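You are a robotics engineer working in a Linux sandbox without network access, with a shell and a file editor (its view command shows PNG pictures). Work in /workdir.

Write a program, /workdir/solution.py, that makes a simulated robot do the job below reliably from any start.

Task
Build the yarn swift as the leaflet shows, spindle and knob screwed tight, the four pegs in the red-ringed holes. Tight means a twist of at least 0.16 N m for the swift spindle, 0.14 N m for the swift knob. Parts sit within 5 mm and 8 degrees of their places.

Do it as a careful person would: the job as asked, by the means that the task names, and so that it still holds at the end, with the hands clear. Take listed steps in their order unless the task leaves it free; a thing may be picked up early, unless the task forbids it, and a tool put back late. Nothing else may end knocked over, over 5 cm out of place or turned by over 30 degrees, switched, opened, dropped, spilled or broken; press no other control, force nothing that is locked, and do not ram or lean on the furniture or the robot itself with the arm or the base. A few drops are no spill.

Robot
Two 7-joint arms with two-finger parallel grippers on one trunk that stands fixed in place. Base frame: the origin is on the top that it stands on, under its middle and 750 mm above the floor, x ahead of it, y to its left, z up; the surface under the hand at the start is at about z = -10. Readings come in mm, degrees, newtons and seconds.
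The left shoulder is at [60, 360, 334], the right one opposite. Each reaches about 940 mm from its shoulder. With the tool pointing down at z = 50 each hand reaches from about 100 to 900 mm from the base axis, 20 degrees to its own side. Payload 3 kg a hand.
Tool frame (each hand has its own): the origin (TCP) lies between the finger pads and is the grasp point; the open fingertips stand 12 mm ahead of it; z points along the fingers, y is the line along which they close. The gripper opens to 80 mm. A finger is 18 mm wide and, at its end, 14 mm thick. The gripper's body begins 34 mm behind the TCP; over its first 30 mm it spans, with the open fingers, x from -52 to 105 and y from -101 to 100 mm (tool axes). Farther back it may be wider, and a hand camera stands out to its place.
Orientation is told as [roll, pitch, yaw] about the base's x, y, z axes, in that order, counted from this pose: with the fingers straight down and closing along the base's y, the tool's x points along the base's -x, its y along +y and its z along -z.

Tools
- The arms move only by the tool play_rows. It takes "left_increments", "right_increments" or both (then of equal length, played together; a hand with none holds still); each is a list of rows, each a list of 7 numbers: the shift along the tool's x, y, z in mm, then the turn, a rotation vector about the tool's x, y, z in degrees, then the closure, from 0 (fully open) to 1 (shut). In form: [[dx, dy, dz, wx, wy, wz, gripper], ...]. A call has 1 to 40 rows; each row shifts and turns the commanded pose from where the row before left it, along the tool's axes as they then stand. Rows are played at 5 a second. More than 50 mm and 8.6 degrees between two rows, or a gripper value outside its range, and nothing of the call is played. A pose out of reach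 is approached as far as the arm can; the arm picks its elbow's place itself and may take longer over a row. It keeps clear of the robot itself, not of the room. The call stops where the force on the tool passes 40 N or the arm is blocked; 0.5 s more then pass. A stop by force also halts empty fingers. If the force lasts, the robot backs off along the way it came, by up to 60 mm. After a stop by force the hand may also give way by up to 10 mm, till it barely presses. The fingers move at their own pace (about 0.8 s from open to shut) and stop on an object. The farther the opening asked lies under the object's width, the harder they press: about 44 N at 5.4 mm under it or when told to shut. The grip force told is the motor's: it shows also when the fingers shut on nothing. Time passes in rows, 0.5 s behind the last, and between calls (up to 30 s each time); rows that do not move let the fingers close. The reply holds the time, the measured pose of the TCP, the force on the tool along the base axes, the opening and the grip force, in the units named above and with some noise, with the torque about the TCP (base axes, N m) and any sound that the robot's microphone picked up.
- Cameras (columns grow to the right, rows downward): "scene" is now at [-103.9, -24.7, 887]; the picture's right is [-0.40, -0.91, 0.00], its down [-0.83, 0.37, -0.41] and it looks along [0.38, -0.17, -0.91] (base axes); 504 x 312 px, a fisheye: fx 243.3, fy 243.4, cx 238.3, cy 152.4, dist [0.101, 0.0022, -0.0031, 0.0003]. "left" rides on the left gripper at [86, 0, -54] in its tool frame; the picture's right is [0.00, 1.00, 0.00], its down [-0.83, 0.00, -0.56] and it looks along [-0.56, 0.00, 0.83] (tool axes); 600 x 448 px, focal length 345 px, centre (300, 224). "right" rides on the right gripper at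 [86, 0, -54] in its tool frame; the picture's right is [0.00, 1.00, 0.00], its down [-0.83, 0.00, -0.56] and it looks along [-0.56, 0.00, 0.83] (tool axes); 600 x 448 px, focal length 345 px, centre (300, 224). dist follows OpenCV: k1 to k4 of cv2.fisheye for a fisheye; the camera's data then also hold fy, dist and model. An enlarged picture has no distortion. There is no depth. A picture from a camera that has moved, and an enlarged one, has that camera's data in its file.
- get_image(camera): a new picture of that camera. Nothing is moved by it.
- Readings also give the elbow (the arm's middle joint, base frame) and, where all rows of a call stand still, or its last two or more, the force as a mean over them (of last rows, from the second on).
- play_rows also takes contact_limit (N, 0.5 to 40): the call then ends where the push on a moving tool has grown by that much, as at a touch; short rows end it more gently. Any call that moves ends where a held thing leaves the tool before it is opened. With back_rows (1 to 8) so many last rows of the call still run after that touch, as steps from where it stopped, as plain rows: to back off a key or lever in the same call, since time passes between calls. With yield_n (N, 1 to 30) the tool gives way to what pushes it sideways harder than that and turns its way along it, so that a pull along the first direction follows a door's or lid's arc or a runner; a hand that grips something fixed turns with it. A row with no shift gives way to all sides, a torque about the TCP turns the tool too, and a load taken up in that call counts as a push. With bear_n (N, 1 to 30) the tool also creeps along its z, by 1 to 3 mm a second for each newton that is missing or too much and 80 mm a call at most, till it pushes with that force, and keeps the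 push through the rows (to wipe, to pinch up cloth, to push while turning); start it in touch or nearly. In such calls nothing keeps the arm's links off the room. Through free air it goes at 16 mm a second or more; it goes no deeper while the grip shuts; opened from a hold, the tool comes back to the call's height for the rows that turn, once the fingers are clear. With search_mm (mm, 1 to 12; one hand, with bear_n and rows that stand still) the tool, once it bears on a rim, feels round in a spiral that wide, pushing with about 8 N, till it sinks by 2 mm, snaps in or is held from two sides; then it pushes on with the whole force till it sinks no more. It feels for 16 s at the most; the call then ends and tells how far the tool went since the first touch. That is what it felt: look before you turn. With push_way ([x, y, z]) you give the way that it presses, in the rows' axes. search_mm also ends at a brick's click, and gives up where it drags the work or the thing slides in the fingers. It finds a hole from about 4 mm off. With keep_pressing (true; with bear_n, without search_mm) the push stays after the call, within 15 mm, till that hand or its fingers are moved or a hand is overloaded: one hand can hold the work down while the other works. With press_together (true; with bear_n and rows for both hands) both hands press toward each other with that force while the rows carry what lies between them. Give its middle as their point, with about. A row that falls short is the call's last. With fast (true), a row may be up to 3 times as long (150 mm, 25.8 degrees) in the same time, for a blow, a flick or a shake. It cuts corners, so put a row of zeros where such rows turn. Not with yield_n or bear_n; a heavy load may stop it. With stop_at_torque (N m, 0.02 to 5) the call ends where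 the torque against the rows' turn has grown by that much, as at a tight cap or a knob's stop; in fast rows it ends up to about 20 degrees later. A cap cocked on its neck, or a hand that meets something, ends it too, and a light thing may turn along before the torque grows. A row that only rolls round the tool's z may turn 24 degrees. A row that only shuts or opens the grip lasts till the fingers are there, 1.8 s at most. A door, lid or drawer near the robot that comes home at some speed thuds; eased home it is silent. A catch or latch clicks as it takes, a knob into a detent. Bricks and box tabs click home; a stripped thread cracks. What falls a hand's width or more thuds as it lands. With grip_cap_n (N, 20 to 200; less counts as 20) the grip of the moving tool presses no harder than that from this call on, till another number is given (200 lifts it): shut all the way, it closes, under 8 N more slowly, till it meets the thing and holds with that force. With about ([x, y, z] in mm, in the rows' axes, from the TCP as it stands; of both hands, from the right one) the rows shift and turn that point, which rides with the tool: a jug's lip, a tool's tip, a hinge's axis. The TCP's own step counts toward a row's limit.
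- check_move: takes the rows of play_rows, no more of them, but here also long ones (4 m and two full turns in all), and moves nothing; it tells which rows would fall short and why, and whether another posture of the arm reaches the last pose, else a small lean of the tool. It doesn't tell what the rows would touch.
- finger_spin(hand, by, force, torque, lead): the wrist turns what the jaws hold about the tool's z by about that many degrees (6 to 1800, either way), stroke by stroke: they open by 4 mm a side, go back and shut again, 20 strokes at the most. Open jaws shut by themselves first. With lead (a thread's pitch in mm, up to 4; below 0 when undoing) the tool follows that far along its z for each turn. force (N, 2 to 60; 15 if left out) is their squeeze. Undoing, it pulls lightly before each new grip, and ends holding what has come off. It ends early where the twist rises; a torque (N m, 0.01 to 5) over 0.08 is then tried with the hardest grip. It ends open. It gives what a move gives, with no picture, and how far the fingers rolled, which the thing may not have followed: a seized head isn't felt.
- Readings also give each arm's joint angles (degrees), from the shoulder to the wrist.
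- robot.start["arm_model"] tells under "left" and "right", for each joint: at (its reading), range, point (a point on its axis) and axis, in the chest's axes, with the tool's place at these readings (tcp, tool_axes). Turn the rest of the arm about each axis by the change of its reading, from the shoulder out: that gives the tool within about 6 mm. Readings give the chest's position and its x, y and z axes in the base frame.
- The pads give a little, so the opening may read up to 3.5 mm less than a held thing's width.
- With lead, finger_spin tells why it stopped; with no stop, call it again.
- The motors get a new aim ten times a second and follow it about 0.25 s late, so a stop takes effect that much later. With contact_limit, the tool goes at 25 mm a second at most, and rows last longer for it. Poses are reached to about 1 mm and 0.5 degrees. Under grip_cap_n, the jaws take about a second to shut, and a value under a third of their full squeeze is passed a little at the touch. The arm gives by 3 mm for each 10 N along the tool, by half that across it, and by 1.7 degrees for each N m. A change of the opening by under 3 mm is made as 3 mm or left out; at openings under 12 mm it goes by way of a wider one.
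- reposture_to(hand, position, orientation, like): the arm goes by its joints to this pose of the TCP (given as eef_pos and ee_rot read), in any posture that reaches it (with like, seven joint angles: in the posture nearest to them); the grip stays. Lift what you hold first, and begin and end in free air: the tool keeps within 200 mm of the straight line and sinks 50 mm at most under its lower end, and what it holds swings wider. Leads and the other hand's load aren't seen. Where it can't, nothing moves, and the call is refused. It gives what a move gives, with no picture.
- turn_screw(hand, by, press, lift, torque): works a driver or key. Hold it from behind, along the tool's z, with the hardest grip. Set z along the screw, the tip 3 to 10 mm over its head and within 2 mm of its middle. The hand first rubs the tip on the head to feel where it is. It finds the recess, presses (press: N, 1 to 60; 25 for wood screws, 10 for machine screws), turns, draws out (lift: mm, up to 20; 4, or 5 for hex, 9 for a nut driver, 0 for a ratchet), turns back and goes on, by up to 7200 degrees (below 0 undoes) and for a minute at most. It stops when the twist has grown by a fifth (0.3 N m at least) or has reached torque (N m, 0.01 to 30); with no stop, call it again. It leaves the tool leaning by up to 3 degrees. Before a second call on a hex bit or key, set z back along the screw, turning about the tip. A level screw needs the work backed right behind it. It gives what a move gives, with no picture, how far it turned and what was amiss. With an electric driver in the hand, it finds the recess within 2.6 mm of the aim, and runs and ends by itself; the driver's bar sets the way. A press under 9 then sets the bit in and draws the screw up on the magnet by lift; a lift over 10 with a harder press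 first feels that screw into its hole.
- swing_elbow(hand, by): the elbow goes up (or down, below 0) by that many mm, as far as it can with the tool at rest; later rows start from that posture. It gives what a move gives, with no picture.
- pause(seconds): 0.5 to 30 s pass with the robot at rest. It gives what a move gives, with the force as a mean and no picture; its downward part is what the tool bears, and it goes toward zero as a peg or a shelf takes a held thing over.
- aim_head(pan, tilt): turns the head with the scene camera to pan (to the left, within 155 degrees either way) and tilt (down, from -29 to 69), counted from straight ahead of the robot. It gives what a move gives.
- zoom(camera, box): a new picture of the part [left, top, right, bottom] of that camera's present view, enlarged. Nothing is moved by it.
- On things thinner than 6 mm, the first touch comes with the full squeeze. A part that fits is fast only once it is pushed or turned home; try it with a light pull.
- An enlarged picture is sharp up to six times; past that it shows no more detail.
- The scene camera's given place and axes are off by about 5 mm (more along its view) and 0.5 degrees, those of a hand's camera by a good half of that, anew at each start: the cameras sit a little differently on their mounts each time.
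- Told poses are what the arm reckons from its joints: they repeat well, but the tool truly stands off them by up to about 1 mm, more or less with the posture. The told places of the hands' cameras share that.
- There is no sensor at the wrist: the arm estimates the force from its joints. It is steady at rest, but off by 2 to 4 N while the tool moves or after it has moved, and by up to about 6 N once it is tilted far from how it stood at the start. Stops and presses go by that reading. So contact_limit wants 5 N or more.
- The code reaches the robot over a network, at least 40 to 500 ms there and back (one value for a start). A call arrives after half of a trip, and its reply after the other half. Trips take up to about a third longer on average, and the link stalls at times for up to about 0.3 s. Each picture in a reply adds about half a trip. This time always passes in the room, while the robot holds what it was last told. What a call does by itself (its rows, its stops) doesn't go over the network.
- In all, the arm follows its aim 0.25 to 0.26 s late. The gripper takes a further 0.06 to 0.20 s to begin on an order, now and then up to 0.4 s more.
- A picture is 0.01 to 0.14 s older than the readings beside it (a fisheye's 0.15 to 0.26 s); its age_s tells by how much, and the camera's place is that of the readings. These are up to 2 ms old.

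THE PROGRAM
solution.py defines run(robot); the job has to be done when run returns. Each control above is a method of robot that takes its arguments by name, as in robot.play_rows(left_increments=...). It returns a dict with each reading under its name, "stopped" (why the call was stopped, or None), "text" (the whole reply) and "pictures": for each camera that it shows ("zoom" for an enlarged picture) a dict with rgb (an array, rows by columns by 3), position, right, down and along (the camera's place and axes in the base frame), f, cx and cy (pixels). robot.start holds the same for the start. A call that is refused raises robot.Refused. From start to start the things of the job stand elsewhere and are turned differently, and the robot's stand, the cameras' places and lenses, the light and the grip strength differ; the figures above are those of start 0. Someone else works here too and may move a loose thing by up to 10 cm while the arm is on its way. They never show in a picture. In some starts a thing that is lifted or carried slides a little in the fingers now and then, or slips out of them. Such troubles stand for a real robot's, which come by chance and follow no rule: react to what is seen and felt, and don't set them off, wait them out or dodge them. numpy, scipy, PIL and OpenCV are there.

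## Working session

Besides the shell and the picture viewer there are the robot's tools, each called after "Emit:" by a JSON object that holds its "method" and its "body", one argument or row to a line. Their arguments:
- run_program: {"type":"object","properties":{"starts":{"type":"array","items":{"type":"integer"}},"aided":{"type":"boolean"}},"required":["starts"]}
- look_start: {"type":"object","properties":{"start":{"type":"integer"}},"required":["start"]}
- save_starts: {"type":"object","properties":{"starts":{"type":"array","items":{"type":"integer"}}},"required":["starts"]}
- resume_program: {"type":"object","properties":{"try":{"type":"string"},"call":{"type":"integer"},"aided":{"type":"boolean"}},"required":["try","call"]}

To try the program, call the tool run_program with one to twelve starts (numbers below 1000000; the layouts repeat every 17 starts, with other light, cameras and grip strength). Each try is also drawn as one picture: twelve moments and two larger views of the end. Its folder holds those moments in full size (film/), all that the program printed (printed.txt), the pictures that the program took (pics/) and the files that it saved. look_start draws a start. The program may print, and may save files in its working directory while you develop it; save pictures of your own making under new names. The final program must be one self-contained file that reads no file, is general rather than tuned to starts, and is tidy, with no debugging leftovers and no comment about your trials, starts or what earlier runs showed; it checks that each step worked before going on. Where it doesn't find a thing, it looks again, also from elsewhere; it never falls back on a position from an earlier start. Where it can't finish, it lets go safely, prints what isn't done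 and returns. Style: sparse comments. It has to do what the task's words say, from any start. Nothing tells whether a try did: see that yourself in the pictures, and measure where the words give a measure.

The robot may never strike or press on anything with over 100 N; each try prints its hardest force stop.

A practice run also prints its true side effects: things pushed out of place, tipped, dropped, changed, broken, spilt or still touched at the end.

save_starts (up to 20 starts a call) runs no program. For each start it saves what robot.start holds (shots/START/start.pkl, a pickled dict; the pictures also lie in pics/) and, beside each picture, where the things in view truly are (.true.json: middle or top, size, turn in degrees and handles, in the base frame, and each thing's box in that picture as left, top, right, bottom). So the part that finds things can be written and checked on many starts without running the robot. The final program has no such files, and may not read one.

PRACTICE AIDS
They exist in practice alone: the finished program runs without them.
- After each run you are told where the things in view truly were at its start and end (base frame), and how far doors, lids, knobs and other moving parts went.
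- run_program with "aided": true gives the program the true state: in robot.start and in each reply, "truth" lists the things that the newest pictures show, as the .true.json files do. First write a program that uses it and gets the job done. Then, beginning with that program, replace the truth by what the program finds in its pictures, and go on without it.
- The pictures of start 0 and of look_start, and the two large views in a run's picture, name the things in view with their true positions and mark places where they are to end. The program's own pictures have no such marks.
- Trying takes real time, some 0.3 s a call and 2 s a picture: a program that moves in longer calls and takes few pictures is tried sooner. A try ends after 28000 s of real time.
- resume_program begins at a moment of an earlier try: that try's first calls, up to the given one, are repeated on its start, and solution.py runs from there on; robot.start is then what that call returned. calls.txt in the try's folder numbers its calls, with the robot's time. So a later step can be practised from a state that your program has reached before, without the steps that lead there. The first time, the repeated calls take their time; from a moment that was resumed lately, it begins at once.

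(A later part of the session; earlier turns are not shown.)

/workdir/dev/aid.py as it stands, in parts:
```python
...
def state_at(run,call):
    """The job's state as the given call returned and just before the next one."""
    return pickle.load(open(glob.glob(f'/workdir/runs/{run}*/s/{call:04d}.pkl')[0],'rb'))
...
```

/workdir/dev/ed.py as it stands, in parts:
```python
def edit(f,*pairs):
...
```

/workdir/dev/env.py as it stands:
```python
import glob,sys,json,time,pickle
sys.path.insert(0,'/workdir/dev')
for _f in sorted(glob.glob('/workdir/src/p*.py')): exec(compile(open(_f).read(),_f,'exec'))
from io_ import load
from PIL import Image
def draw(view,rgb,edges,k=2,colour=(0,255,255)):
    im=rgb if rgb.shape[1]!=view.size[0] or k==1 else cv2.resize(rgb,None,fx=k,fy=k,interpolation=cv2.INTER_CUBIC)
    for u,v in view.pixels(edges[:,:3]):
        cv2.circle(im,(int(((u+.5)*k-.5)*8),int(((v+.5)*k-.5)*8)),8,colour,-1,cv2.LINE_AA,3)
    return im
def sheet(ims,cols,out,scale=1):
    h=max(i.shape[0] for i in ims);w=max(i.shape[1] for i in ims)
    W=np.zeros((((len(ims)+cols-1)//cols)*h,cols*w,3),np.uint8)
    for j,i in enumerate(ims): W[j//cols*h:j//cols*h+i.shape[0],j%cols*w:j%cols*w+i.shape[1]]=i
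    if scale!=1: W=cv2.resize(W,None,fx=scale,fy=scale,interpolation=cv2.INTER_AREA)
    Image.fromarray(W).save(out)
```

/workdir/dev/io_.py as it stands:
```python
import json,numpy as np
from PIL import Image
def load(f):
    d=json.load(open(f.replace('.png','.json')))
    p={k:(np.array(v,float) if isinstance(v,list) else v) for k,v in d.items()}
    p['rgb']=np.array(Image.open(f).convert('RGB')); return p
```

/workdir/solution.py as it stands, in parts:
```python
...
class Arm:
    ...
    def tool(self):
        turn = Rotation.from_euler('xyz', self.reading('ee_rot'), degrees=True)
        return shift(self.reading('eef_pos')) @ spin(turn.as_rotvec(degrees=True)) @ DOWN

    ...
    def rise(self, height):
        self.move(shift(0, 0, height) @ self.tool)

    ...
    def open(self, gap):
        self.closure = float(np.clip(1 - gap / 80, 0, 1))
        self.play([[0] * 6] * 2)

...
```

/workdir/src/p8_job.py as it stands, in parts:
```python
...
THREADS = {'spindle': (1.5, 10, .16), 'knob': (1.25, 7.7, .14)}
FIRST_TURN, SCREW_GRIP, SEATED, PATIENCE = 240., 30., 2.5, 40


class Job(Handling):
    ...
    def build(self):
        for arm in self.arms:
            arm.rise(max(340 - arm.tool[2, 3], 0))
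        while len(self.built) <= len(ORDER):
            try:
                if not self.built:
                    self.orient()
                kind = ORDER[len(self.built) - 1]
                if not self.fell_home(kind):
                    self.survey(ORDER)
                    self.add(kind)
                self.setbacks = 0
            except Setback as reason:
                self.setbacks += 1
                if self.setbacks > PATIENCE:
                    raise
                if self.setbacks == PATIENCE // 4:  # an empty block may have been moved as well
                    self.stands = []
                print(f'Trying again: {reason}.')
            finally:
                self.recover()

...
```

View /workdir/runs/108_start316/film.png

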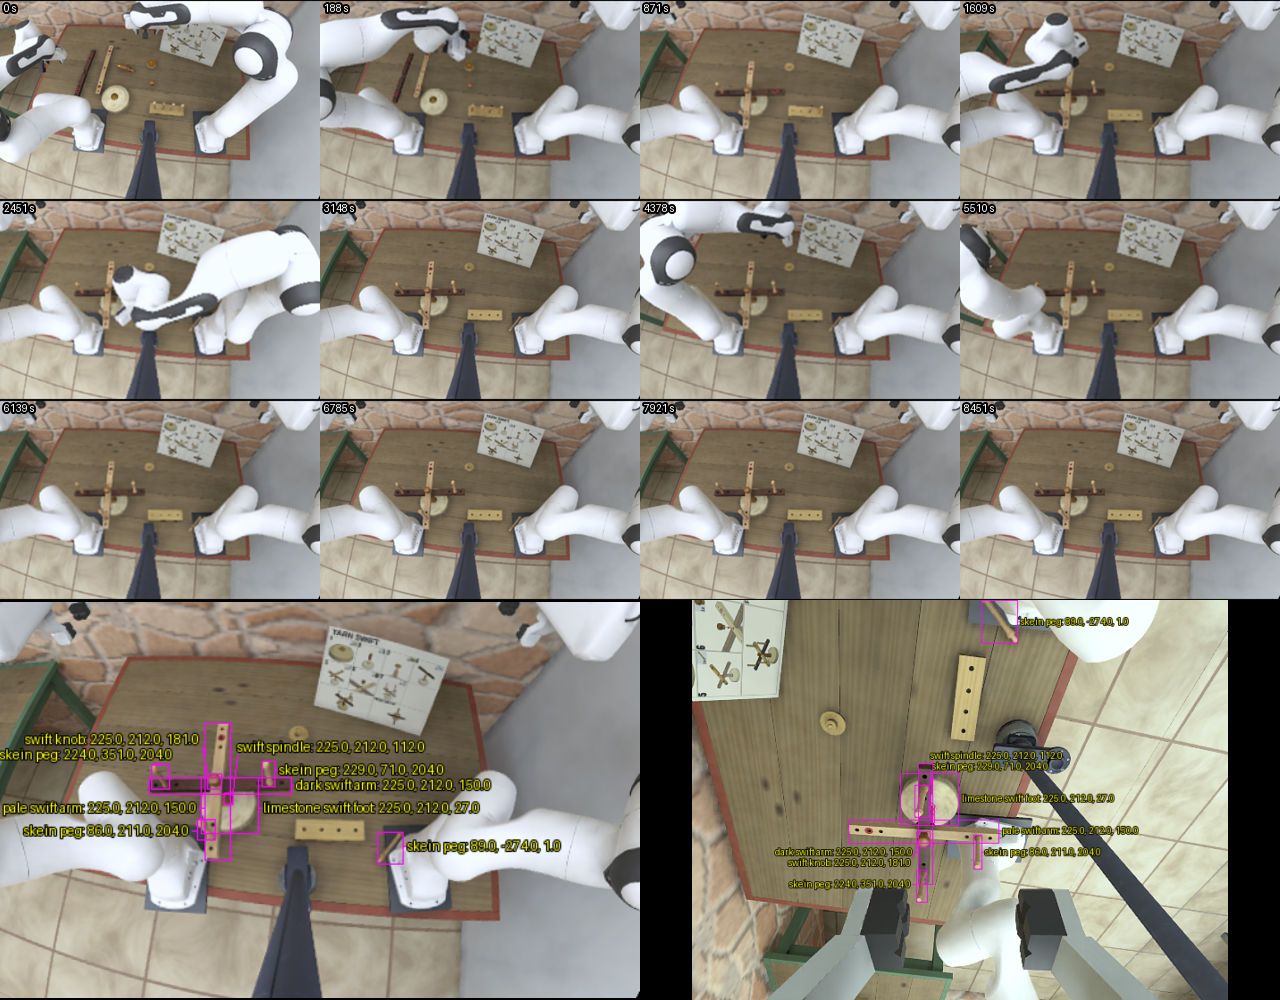

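```bash
cd /workdir; head -c 300 solution.py; echo; cat dev/pz.py; sed -n 640,662p runs/108_start316/calls.txt; ls runs/108_start316/pics | sed -n 25,50p; python - <<'E'
exec(open('/workdir/dev/env.py').read()); exec(open('/workdir/dev/aid.py').read())
np.set_printoptions(precision=1,suppress=True,linewidth=200)
for c in list(range(592,603))+list(range(620,630))+list(range(648,660)):
    try: S=state_at('108_start316',c)
    except Exception as e: print(c,e); continue
    r=S['readings']; print(c,r['time'],r['left_eef_pos'],r['left_ee_rot'],r['left_wrist_force'],r['left_finger_gap'],r['left_gripper_force'],(r.get('stopped') or '')[:40])
E
```

```text
"""Builds the yarn swift: spindle, washer, dark arm, pale arm, knob and four pegs.

Things are found by matching the edges of their shapes in the pictures. Each move is planned
against a model of the arms and the things, and each step is checked by sight or touch.
Lengths are in mm, angles in degree
"""python dev/pz.py RUN first last cols scale -> /tmp/s.png : the program's zoom pictures by call number"""
import sys,glob,cv2,numpy as np
run,a,b,cols,k=sys.argv[1],int(sys.argv[2]),int(sys.argv[3]),int(sys.argv[4]),float(sys.argv[5])
d=glob.glob(f'/workdir/runs/{run}*')[0]
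calls=[int(l.split()[0]) for l in open(d+'/calls.txt') if l.split()[-1]=='zoom']
fs=sorted(glob.glob(d+'/pics/*_zoom.png'),key=lambda f:int(f.split('/')[-1].split('_')[0]))
print(len(calls),len(fs)); ims=[]
for c,f in zip(calls[::-1],fs[::-1]):
    if a<=c<=b:
        im=cv2.resize(cv2.imread(f),(int(600*k),int(448*k)),interpolation=cv2.INTER_AREA); cv2.putText(im,str(c),(4,16),0,.6,(0,255,255),2); ims.insert(0,im)
while len(ims)%cols: ims.append(ims[0]*0)
cv2.imwrite('/tmp/s.png',np.vstack([np.hstack(ims[i:i+cols]) for i in range(0,len(ims),cols)]))
640 1100.3 s play_rows
641 1103.0 s play_rows
642 1103.2 s zoom
643 1112.5 s reposture_to
644 1113.4 s play_rows
645 1114.5 s play_rows
646 1115.6 s play_rows
647 1116.7 s play_rows
648 1122.9 s play_rows
649 1124.0 s play_rows
650 1125.1 s play_rows
651 1131.3 s play_rows
652 1132.7 s play_rows
653 1134.2 s play_rows
654 1135.7 s play_rows
655 1138.4 s play_rows
656 1140.8 s play_rows
657 1143.2 s reposture_to
658 1144.1 s play_rows
659 1144.3 s zoom
660 1144.9 s zoom
661 1152.7 s reposture_to
662 1153.6 s play_rows
1036_zoom.json
1036_zoom.png
1037_zoom.json
1037_zoom.png
1045_zoom.json
1045_zoom.png
1046_zoom.json
1046_zoom.png
1047_zoom.json
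1047_zoom.png
1048_zoom.json
1048_zoom.png
1062_zoom.json
1062_zoom.png
1066_zoom.json
1066_zoom.png
1067_zoom.json
1067_zoom.png
1068_zoom.json
1068_zoom.png
1077_zoom.json
1077_zoom.png
1078_zoom.json
1078_zoom.png
1079_zoom.json
1079_zoom.png
592 996.0 [159.1, -124.6, 125.5] [0.0, 0.3, 150.4] [0.1, -2.3, 4.1] 13.1 24.9 
593 997.1 [159.3, -124.6, 124.5] [0.0, 0.3, 149.8] [0.8, -1.4, 3.5] 13.1 25.0 
594 998.1 [159.2, -123.7, 124.5] [0.0, 0.3, 149.9] [1.2, -1.3, 3.4] 13.1 24.9 
595 1004.5 [159.6, -123.9, 86.6] [0.0, 0.2, 149.8] [1.1, -1.0, 3.4] 13.1 24.9 stopped in row 28 (left hand): the force
596 1005.8 [159.6, -124.0, 86.6] [0.0, 0.3, 149.8] [1.4, -1.2, 2.9] 13.1 25.0 stopped in row 3 (left hand): the force 
597 1007.3 [159.6, -124.0, 86.5] [0.0, 0.3, 149.8] [1.6, -1.2, 2.5] 35.0 0.1 
598 1008.8 [158.7, -123.3, 124.8] [0.0, 0.3, 149.9] [2.2, -1.6, 1.8] 35.0 0.0 
599 1011.5 [159.9, -124.1, 254.1] [0.0, 0.3, 149.8] [0.8, -1.0, 0.8] 35.0 0.0 
600 1013.9 [159.9, -124.1, 254.0] [0.0, 0.3, 149.8] [0.7, -1.0, 0.9] 35.0 0.0 
601 1019.8 [160.9, -124.8, 256.0] [-0.1, -0.2, -0.1] [-1.1, 0.0, 1.1] 35.0 0.0 
602 1020.7 [160.7, -124.8, 256.0] [-0.1, -0.2, -0.1] [-1.1, 0.0, 1.1] 35.0 0.1 
620 1062.0 [159.4, -124.7, 125.1] [0.4, 0.4, 180.0] [-0.2, -1.1, 3.7] 13.1 25.0 
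621 1063.1 [159.4, -124.7, 125.0] [-0.2, 0.4, 180.0] [0.3, -0.1, 3.7] 13.1 25.0 
622 1069.4 [159.6, -125.4, 86.4] [-0.1, 0.4, 180.0] [-0.3, -0.9, 1.9] 13.1 25.4 stopped in row 28 (left hand): the force
623 1070.8 [159.8, -125.1, 86.3] [0.3, -0.1, 180.0] [-0.2, -2.8, 2.7] 13.1 25.0 stopped in row 3 (left hand): the force 
624 1072.1 [159.8, -125.1, 86.3] [0.3, -0.1, 180.0] [-0.3, -2.8, 2.4] 35.2 0.0 
625 1073.5 [159.7, -124.5, 124.9] [0.4, -0.1, 180.0] [0.8, -1.4, 0.7] 35.2 0.0 
626 1076.2 [159.2, -124.3, 256.1] [0.3, -0.1, 180.0] [0.7, -1.9, -0.1] 35.2 0.0 
627 1078.6 [159.2, -124.4, 256.0] [0.3, -0.1, 180.0] [0.7, -1.8, 0.0] 35.2 0.0 
628 1081.0 [159.9, -124.2, 257.2] [-0.1, 0.1, 120.0] [2.5, 0.5, -0.2] 35.2 0.0 
629 1081.9 [159.9, -124.2, 257.2] [-0.1, 0.1, 120.1] [2.5, 0.3, -0.1] 35.2 0.0 
648 1122.9 [159.8, -125.1, 130.8] [0.1, -1.3, -119.9] [1.2, -1.6, 4.2] 13.0 24.8 
649 1124.0 [159.8, -125.1, 130.9] [0.1, -1.3, -119.9] [1.1, -1.7, 4.3] 13.0 25.5 
650 1125.1 [160.7, -124.4, 130.5] [0.1, -1.3, -119.9] [0.1, -2.3, 2.6] 13.0 24.9 
651 1131.3 [159.7, -124.7, 92.7] [0.1, -1.3, -119.9] [-1.7, -1.4, 5.1] 12.8 24.6 stopped in row 28 (left hand): the force
652 1132.7 [159.7, -124.9, 92.7] [0.0, -1.1, -119.8] [-0.2, -0.2, 4.8] 12.8 25.2 stopped in row 3 (left hand): the force 
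653 1134.2 [159.8, -124.8, 92.5] [0.0, -1.1, -120.4] [0.3, -0.4, 5.2] 34.7 0.0 
654 1135.7 [160.8, -124.0, 130.6] [0.0, -1.1, -120.3] [0.7, -0.6, 0.9] 34.7 0.0 
655 1138.4 [161.2, -124.3, 262.4] [0.0, -1.1, -120.3] [-0.1, -0.9, 0.5] 34.7 0.0 
656 1140.8 [161.2, -124.4, 262.2] [0.0, -1.1, -120.3] [0.0, -0.7, 0.5] 34.7 0.0 
657 1143.2 [159.9, -124.8, 256.5] [0.1, -0.1, 179.9] [2.0, -1.8, 2.9] 34.7 0.1 
658 1144.1 [159.9, -124.8, 256.5] [0.1, -0.1, -179.9] [2.0, -1.8, 2.9] 34.7 0.0 
659 1144.1 [159.9, -124.8, 256.5] [0.1, -0.1, -179.9] [2.0, -1.8, 2.9] 34.7 0.0 
```

```bash
cd /workdir; cat src/p5_arm.py
```

```text
# ---------------------------------------------------------------- one arm

def shortest_way(postures, passable):
    """Indices that lead from the first posture to the second, or None; legs are only checked when needed."""
    length, checked = norm((postures[:, None] - postures) * [1, 1, 1, 1, .6, .6, .3], axis=-1) + 15, set()
    while True:
        before = dijkstra(length, indices=0, return_predecessors=True)[1]
        if before[1] < 0:
            return None
        way = [1]
        while way[0]:
            way.insert(0, before[way[0]])
        legs = set(zip(way, way[1:])) - checked
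        if not legs:
            return way
        checked |= legs
        for i, j in legs:
            if not passable(postures[i], postures[j]):
                length[i, j] = length[j, i] = np.inf


class Arm:
    def __init__(self, cell, name):
        self.cell, self.name, self.side = cell, name, SIDES[name]
        self.linkage = Linkage(self.side)
        self.closure = float(np.clip(1 - self.gap / 80, 0, 1))
        self.load, self.hold, self.grip, self.doubt = None, None, None, None
        self.trail, self.barred, self.last_route = [], [], []
        picture = cell.robot.start['pictures'][name]
        self.lens = {key: picture[key] for key in ('f', 'cx', 'cy')}
        self.size = np.array(picture['rgb'].shape[1::-1])
        self.mount = inv(self.tool) @ frame(picture['position'], picture['along'], np.array(picture['right']))
        self.mount_error = np.eye(4)

    def reading(self, key):
        return np.array(self.cell.readings[f'{self.name}_{key}'], float)

    @property
    def other(self):
        return next(arm for arm in self.cell.arms if arm is not self)

    @property
    def joints(self):
        return self.reading('joint angles')

    @property
    def gap(self):
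        return float(self.reading('finger_gap'))

    @property
    def tool(self):
        turn = Rotation.from_euler('xyz', self.reading('ee_rot'), degrees=True)
        return shift(self.reading('eef_pos')) @ spin(turn.as_rotvec(degrees=True)) @ DOWN

    @property
    def gripping(self):
        return self.closure == 1 and self.gap > 4

    @property
    def keep_out(self):
        return [(pose, half, radius - self.cell.boldness) for pose, half, radius in KEEP_OUT[self.side]]

    def tool_balls(self):
        load = [place_balls(self.hold, self.load.balls())] if self.load else []
        return np.vstack([HAND_BALLS, finger_balls(self.gap), *load])

    def body(self, q=None):
        links, tool = self.linkage.balls(self.joints if q is None else q)
        return np.vstack([links[0], place_balls(tool[0], self.tool_balls())])

    # planning

    def crowding(self, q, carried, solids, other):
        """For each posture and ball: 0 with all the room it wants, 1 at a touch."""
        links, tool = self.linkage.balls(q)
        balls = np.hstack([links[:, 2:], place_balls(tool, carried)])
        room = np.minimum(solid_distance(balls[..., :3], solids), ball_distance(balls, other) - 10)
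        room = np.minimum(room, ball_distance(balls, other[:2]) - 25 + self.cell.boldness)
        first, last = links.shape[1] - 2, links.shape[1] - 2 + len(HAND_BALLS)
        room[:, first:] = np.minimum(room[:, first:], ball_distance(balls[:, first:], links[:, :3]) - 15)
        room[:, :last] = np.minimum(room[:, :last], balls[:, :last, 2] - self.cell.table)
        return np.maximum(1 - (room - balls[..., 3]) / balls[..., 4], 0)

    def reach(self, path, gap, solids, limit=np.inf, other=None, rolling=False):
        """The cost of running the tool through the poses of `path`, and the posture to begin in."""
        carried, solids = np.vstack([HAND_BALLS, finger_balls(gap)] + [ROLLING_BALLS] * rolling), solids + self.keep_out
        poses = [path[-1]] + [T for a, b in zip(path[::-1], path[-2::-1]) for T in between(a, b, 40, 20)[1:]]
        if not clears(poses, carried, solids):
            return np.inf, None
        q = self.linkage.postures(path[-1])
        q = q[np.argsort(strain(q))]
        q = q[np.unique(np.round(q[:, [0, 2]] / 25), axis=0, return_index=True)[1]] if len(q) else q
        q = q[np.argsort(strain(q))][:8]
        q = q[strain(q) < limit]
        if not len(q):
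            return np.inf, None
        track, cost = [q], strain(q)
        for T in poses[1:]:
            q, miss = self.linkage.follow(q, T)
            swing = abs(q - track[-1]).max(1)
            cost = np.maximum(cost, strain(q) + np.where((miss < .5) & (swing < 30), 0, np.inf))
            track.append(q)
        other = self.other.body(REST) if other is None else other
        crowding = self.crowding(np.vstack(track), carried, solids, other).reshape(len(track), len(q), -1).max(0)
        cost = cost + 10 * (crowding ** 2).sum(1) + np.where(crowding.max(1) < .9, 0, np.inf)
        return cost.min() + 40 * sum(near(T, old, 60, 20) for T in path for old in self.barred), q[cost.argmin()]

    def route(self, goal, floor, avoid):
        """Postures that lead to `goal` through free air."""
        carried, solids, other = self.tool_balls(), self.cell.solids() + self.keep_out, self.other.body()
        nodes = [self.joints, goal]
        for q, slant in itertools.product(nodes[:2], (0, 1)):
            T = self.linkage.chain(q)[2][0]
            for distance in (40, 80, 120, 160, 200, 240):
                q = self.linkage.follow(np.atleast_2d(q),
                                        shift(distance * unit(Z + slant * outward(T[:3, 3]))) @ T)[0][0]
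                nodes.append(q)
        for q1, (q2, q4), share in itertools.product(
                range(-30, 91, 30), ((-35, 138), (-10, 118), (-25, 110)), (0, .5, 1)):
            nodes.append([q1, q2, 0, q4, 0, 180 - q2 - q4, goal[6] + share * (self.joints[6] - goal[6])])

        def tightness(track):
            balls = place_balls(self.linkage.chain(track)[2], carried)
            depth = floor - (balls[..., 2] - balls[..., 3]).min(1)
            return np.column_stack([self.crowding(track, carried, solids, other), depth / 60])

        def passable(a, b):
            track = np.linspace(a, b, 2 + int(abs(a - b).max() / 3))
            return all(abs(track - q).max(1).min() > 4 for q in avoid) and (tightness(track) <= allowed).all()

        nodes, dice = np.array([*nodes, *self.last_route]), np.random.default_rng(0)
        allowed = np.maximum(tightness(nodes[:2]).max(0) + .05, .3)
        for scatter in (12, 25, 50, 0):
            usable = np.isfinite(strain(nodes)) & (tightness(nodes) <= allowed).all(1)
            nodes = nodes[usable | (np.arange(len(nodes)) < 2)]
            way = shortest_way(nodes, passable)
            if way:
                return nodes[way]
            nodes = np.vstack([nodes, *(nodes[:2, None] + dice.normal(0, scatter, (2, 60, 7)))])
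        raise Setback(f'no free way for the {self.name} arm')

    # moving

    def travel(self, goal):
        """Goes to a posture, above all that stands on the table."""
        self.retreat()
        self.barred.append(self.linkage.chain(goal)[2][0])
        avoid, start = [], self.joints
        for _ in range(3):
            way = self.route(goal, self.cell.floor, avoid)
            steps = [q for a, b in zip(way, way[1:]) for q in np.linspace(a, b, 2 + int(abs(a - b)[:6].max() / 45))[1:]]
            for q in steps:
                if not self.reposture(q):
                    avoid.append((self.joints + q) / 2)
                    break
            else:
                self.barred.pop()
                self.last_route = way
                self.play([[0] * 6])
                return
        if abs(self.joints - start).max() < 1:
            self.creep(self.route(REST, self.cell.floor, [])[1])
        raise Setback(f'the {self.name} arm found no way')

    def creep(self, q):
        """Goes by rows some way toward a posture, out of a spot where joint moves are refused."""
        way = q - self.joints
        track = np.linspace(self.joints, self.joints + way * 30 / max(abs(way).max(), 30), 31)
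        self.trace(self.linkage.chain(track)[2], contact_limit=12)

    def reposture(self, q):
        T = self.linkage.chain(q)[2][0]
        angles = Rotation.from_matrix((T @ DOWN)[:3, :3]).as_euler('xyz', degrees=True)
        try:
            reply = self.cell.call('reposture_to', hand=self.name, position=T[:3, 3].tolist(),
                                   orientation=angles.tolist(), like=q.tolist())
        except self.cell.robot.Refused:
            return False
        if reply['stopped']:
            raise Setback(f'the {self.name} arm was stopped on its way ({reply["stopped"]})')
        return abs(self.joints - q).max() < 25

    @property
    def parked(self):
        return abs(self.joints - REST).max() < 6

    def park(self):
        if not self.parked:
            self.travel(REST)

    def visit(self, goal):
        self.other.park()
        self.travel(goal)

    def play(self, rows, **options):
        """Plays rows of shift and turn at the present closure; tells why they stopped, if they did."""
        rows = [[*map(float, row), self.closure] for row in rows]
        for first in range(0, len(rows), 40):
            reply = self.cell.call('play_rows', **{f'{self.name}_increments': rows[first:first + 40]}, **options)
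            if reply['stopped']:
                return reply['stopped']
        return None

    def move(self, goal, step=30., **options):
        """Moves the tool in a straight line."""
        return self.trace(between(self.tool, goal, step, 7), **options)

    def trace(self, poses, **options):
        steps = [inv(a) @ b for a, b in zip(poses, poses[1:])]
        return self.play([[*T[:3, 3], *rotvec(T)] for T in steps] + [[0] * 6], **options)

    def go(self, goal, touch=10., exact=False):
        """Moves through air that should be free, and makes sure of arriving."""
        for _ in range(3):
            if near(self.tool, goal, *((.2, .15) if exact else (1.5, 1))):
                return
            start = self.tool
            if self.move(goal, contact_limit=touch):
                back = start[:3, 3] - self.tool[:3, 3]
                self.move(shift(unit(back) * min(norm(back), 10)) @ self.tool)
                break
        if not near(self.tool, goal, 2, 1.5):
            self.barred.append(goal)
            raise Setback(f'the {self.name} hand did not get through')

    def lower(self, goal, force):
        """Moves slowly down to a pose, or till something keeps on bearing the tool; tells how far short it stays."""
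        short = np.inf
        while True:
            stopped = self.move(goal, 1.5, contact_limit=force)
            before, short = short, self.tool[2, 3] - goal[2, 3]
            if not stopped or short < 1.5 or short > before - .7:
                return min(short, before)

    def rise(self, height):
        self.move(shift(0, 0, height) @ self.tool)

    def retreat(self):
        """Goes back through the points that were marked on the way in."""
        while self.trail:
            self.move(shift(self.trail.pop() - self.tool[:3, 3]) @ self.tool, 15)

    def roll(self, angle, sink=0., **options):
        """Turns the tool clockwise about its own axis."""
        count = 1 + int(abs(angle) / 22)
        return self.play([[0, 0, sink / count, 0, 0, angle / count]] * count, **options)

    def wind(self, reading):
        self.roll(self.side * (self.joints[6] - reading))

    @property
    def roll_left(self):
        return self.side * (self.joints[6] - STROKE[self.side][1])

    def turn_about(self, point, angle, sink=0.):
        """Turns the tool clockwise about the upright line through a point."""
        self.trace([shift(point - t * sink * Z) @ spin(Z, -t * angle) @ shift(-point) @ self.tool
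                    for t in np.linspace(0, 1, 2 + int(abs(angle) / 8))])

    def open(self, gap):
        self.closure = float(np.clip(1 - gap / 80, 0, 1))
        self.play([[0] * 6] * 2)

    def shut(self, cap=200.):
        self.closure = 1.
        self.play([[0] * 6] * 3, grip_cap_n=cap)

    # looking

    def faces(self, point):
        p = carry(inv(self.tool @ self.mount), point)
        return (abs(p[:2]) < .9 * p[2] * self.size / 2 / self.lens['f']).all()

    def look(self, points=None, margin=15.):
        """A picture from the hand's camera, enlarged on the given points."""
        tool = self.tool
        box = np.array([[0, 0], self.size])
        if points is not None:
            p = carry(inv(tool @ self.mount), np.atleast_2d(points))
            depth = np.maximum(p[:, 2:], 30)
            uv = ([self.lens['cx'], self.lens['cy']]
                  + self.lens['f'] * (p[:, :2] + margin * np.array([[[-1]], [[1]]])) / depth)
            low, high = np.clip(uv.min((0, 1)), 0, self.size), np.clip(uv.max((0, 1)), 0, self.size)
            half = self.size / 2 * max(((high - low) / self.size).max(), .22)
            middle = np.clip((low + high) / 2, half, self.size - half)
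            box = np.array([middle - half, middle + half])
        picture = self.cell.zoom(self.name, box)
        links = np.vstack([self.body()[:5], self.other.body()[:LINK_BALLS + len(HAND_BALLS)]])
        fingers = [solid for arm in self.cell.arms for solid in place_solids(arm.tool, finger_solids(arm.gap))]
        return View(picture, tool @ self.mount_error @ inv(tool), FIXTURES + fingers + ball_solids(links))


def adjust_mount(foot, sights, lens, gap):
    """Fits the foot and the error of a hand camera's mount to pictures of the foot and, last, of the finger pads.

    The unknowns: the foot's move (7), the mount's error (6) and the arm's drift at the far height (2).
    """
    def observe(x, start, chosen):
        for tool, view, far in chosen:
            def move(y):
                y = y + start
                subject = tool if far is None else shift(*(far * y[13:]), 0) @ nudge(foot.pose, y[:7])
                return inv(nudge(tool @ shift(lens), y[7:13])) @ subject
            edges = carry_edges(move(x), pad_edges(gap)) if far is None else view.expected_edges(foot, [], move(x))
            yield view, edges, lambda y: view.pixels(carry(move(y) @ inv(move(x)), edges[:, :3]))

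    def improve(start, chosen, spread, reach):
        x, score = solve(lambda x: observe(x, start, chosen), spread, reach)
        return start + x, score

    x, spread = np.zeros(15), [15, 15, 8, 0, 0, 0, .03, 3, 3, 3, .25, .25, .25, .5, .5]
    for reach in (20, 8, 4):
        x, _ = improve(x, sights[:-1], spread, reach)
    both = np.concatenate([sights[0][0][:3, 2], np.eye(15)[9, 3:]])
    x, _ = max((improve(x + depth * both, sights[-1:], [0] * 7 + [1] * 3 + [0] * 5, 2) for depth in range(-12, 13, 2)),
               key=lambda option: option[1])
    for reach in (3, 1.5):
        x, score = improve(x, sights, spread, reach)
    return foot.moved(nudge(foot.pose, x[:7]), score), nudge(shift(lens), x[7:13])
```

```bash
cd /workdir; ls runs/108_start316/v | sed -n 14,30p; python - <<'E'
import cv2,numpy as np,glob
ims=[]
for c in (630,642,659,660):
    f=f'/workdir/runs/108_start316/v/{c:04d}.jpg'; im=cv2.imread(f)
    if im is not None:
        im=cv2.resize(im,(480,358)); cv2.putText(im,str(c),(4,16),0,.6,(0,255,255),2); ims.append(im)
while len(ims)<4: ims.append(ims[0]*0)
cv2.imwrite('/tmp/s.png',np.vstack([np.hstack(ims[:2]),np.hstack(ims[2:])]))
E
```

```text
0567.jpg
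0568.jpg
0574.jpg
0576.jpg
0586.jpg
0603.jpg
0605.jpg
0615.jpg
0630.jpg
0632.jpg
0642.jpg
0659.jpg
0660.jpg
0663.jpg
0666.jpg
0667.jpg
0668.jpg
```

View /tmp/s.png

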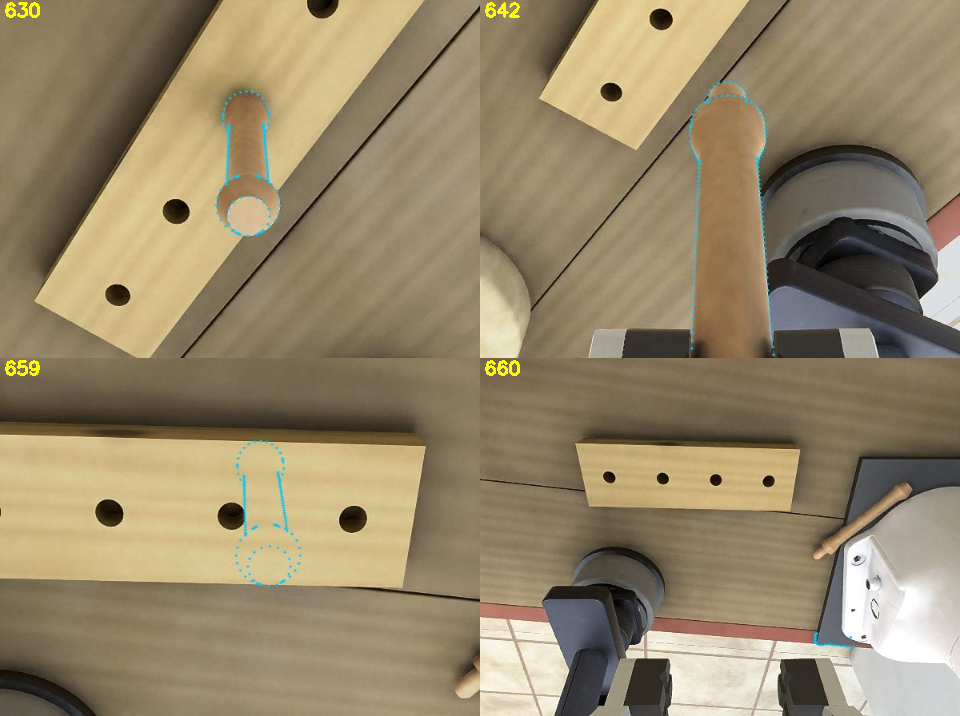

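```bash
cd /workdir; cat dev/io_.py; grep -n "STANDS" -A6 src/p2_shapes.py | head -40; python - <<'E'
import glob,json,cv2,numpy as np
d='/workdir/runs/108_start316'
calls=[int(l.split()[0]) for l in open(d+'/calls.txt') if l.split()[-1]=='zoom']
fs=sorted(glob.glob(d+'/pics/*_zoom.png'),key=lambda f:int(f.split('/')[-1].split('_')[0]))
print(len(calls),len(fs))
for c,f in sorted(zip(calls[::-1],fs[::-1])):
    if c in (574,586,603,615,630,632,642,659,660):
        j=json.load(open(f[:-3]+'json')); g=cv2.imread(f,0)
        n,lab,st,ce=cv2.connectedComponentsWithStats((cv2.GaussianBlur(g,(0,0),1)<70).astype(np.uint8))
        out=[]
        for s,(u,v) in zip(st[1:],ce[1:]):
            if 100<s[4]<1500 and s[4]>.7*s[2]*s[3]:
                try: r=np.array(j['along'])+(u-j['cx'])/j['f']*np.array(j['right'])+(v-j['cy'])/j['f']*np.array(j['down']); p=np.array(j['position'])
                except KeyError: print(j); raise
                out.append((p+r*(14-p[2])/r[2])[:2].round())
        print(c,f[-14:],out)
E
```

```text
import json,numpy as np
from PIL import Image
def load(f):
    d=json.load(open(f.replace('.png','.json')))
    p={k:(np.array(v,float) if isinstance(v,list) else v) for k,v in d.items()}
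    p['rgb']=np.array(Image.open(f).convert('RGB')); return p
96:STANDS = {'washer on block': [drum(32, -24, -16), drum(14, -24, 0), drum(6, 0, 8)], 'peg in block': [drum(34, -5, 16)]}
97-SHAPES = {
98-    'foot': Turned([(83, 0, 0), (84.9, 1.7, 0), (84.8, 31, 0), (81.8, 36, 0), (60.6, 49.7, 0), (21.8, 52.3, 1),
99-                    (21.8, 55.7, 1), (4.9, 56, 0), (4.9, 67, 0), (4.2, 67.7, 0), (3.9, 69.8, 1)],
100-                   [drum(85, 0, 38), drum(70, 0, 48), drum(22, 0, 55), drum(5, 0, 70)]),
101-    'spindle': Turned([(16, 0, 1), (16, 16, 1), (18, 24.8, 0), (18, 60, 0), (13.1, 68.2, 0), (18, 78, 0),
102-                       (18, 85.2, 1), (5.9, 85.3, 0), (5.9, 113.2, 1), (4, 113.4, 0), (4, 123.5, 0), (3.3, 125, 1)],
--
106:                               (28, 0, 1), (28, 4, 1)], [drum(28, 0, 4)] + STANDS['washer on block'], rings=[(6.5, 4)]),
107-    'knob': Turned([(11, 0, 1), (11, 13, 1), (15.9, 17.1, 0), (15.9, 28.7, 0), (14.3, 31.7, 0), (6, 36, 0)],
108-                   [drum(11, 0, 36), drum(16, 15, 33)], rings=[(4.3, 0)]),
109-    'peg': Turned([(3.5, 0, 0), (5, 2.5, 0), (5, 16, 0)] + PEG_TOP, PEG_SOLIDS),
110:    'peg in block': Turned(PEG_TOP, PEG_SOLIDS + STANDS['peg in block']),
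111-    'ring': Turned([(10.5, 21.9, 0), (10.5, 22, 1)], [], rings=[(5.6, 22)]),
112-    'dark arm': Bar(notch_up=True),
113-    'pale arm': Bar(notch_up=False),
114-    'leaflet': Tent(),
115-}
116-
1581 1468
574 s/628_zoom.png []
586 s/641_zoom.png [array([ 158., -176.])]
603 s/659_zoom.png [array([165., -73.])]
615 s/671_zoom.png [array([ 463., -143.])]
630 s/687_zoom.png [array([ 154., -174.]), array([164., -75.]), array([168., -24.])]
632 s/689_zoom.png [array([ 154., -175.]), array([164., -75.]), array([168., -24.])]
642 s/699_zoom.png [array([163., -75.]), array([168., -24.]), array([ 24., 143.])]
659 s/717_zoom.png [array([175., -79.]), array([143., -72.]), array([ 142., -122.]), array([ 141., -173.])]
660 s/718_zoom.png [array([145., -21.]), array([143., -71.]), array([ 142., -122.]), array([ 141., -173.])]
```

```bash
cd /workdir; python - <<'E'
exec(open('/workdir/dev/ed.py').read())
if 'STEP_TIME' not in open('/workdir/src/p8_job.py').read():
    edit('p8',("FIRST_TURN, SCREW_GRIP, SEATED, PATIENCE = 240., 30., 2.5, 40\n","FIRST_TURN, SCREW_GRIP, SEATED = 240., 30., 2.5\n# The setbacks, and the seconds, after which a step is given up.\nPATIENCE, STEP_TIME = 40, 2100\n"),
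("""            arm.rise(max(340 - arm.tool[2, 3], 0))
        while len""","""            arm.rise(max(340 - arm.tool[2, 3], 0))
        begun = self.readings['time']
        while len"""),
("""                self.setbacks = 0
            except""","""                self.setbacks, begun = 0, self.readings['time']
            except"""),
("if self.setbacks > PATIENCE:","if self.setbacks > PATIENCE or self.readings['time'] > begun + STEP_TIME:"))
E
python dev/build.py; awk 'length>120' solution.py; python -B -c "import solution"; cp solution.py dev/solution_109.py; rm -rf dev/src_109; cp -r src dev/src_109; diff dev/solution_108.py solution.py; grep -n "open(" solution.py | grep -v "arm.open\|\.open(\|def open"; python -m pyflakes solution.py 2>&1 | head
```

```text
1678c1678,1680
< FIRST_TURN, SCREW_GRIP, SEATED, PATIENCE = 240., 30., 2.5, 40
---
> FIRST_TURN, SCREW_GRIP, SEATED = 240., 30., 2.5
> # The setbacks, and the seconds, after which a step is given up.
> PATIENCE, STEP_TIME = 40, 2100
2086a2089
>         begun = self.readings['time']
2095c2098
<                 self.setbacks = 0
---
>                 self.setbacks, begun = 0, self.readings['time']
2098c2101
<                 if self.setbacks > PATIENCE:
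---
>                 if self.setbacks > PATIENCE or self.readings['time'] > begun + STEP_TIME:
python3.13: No module named pyflakes
```

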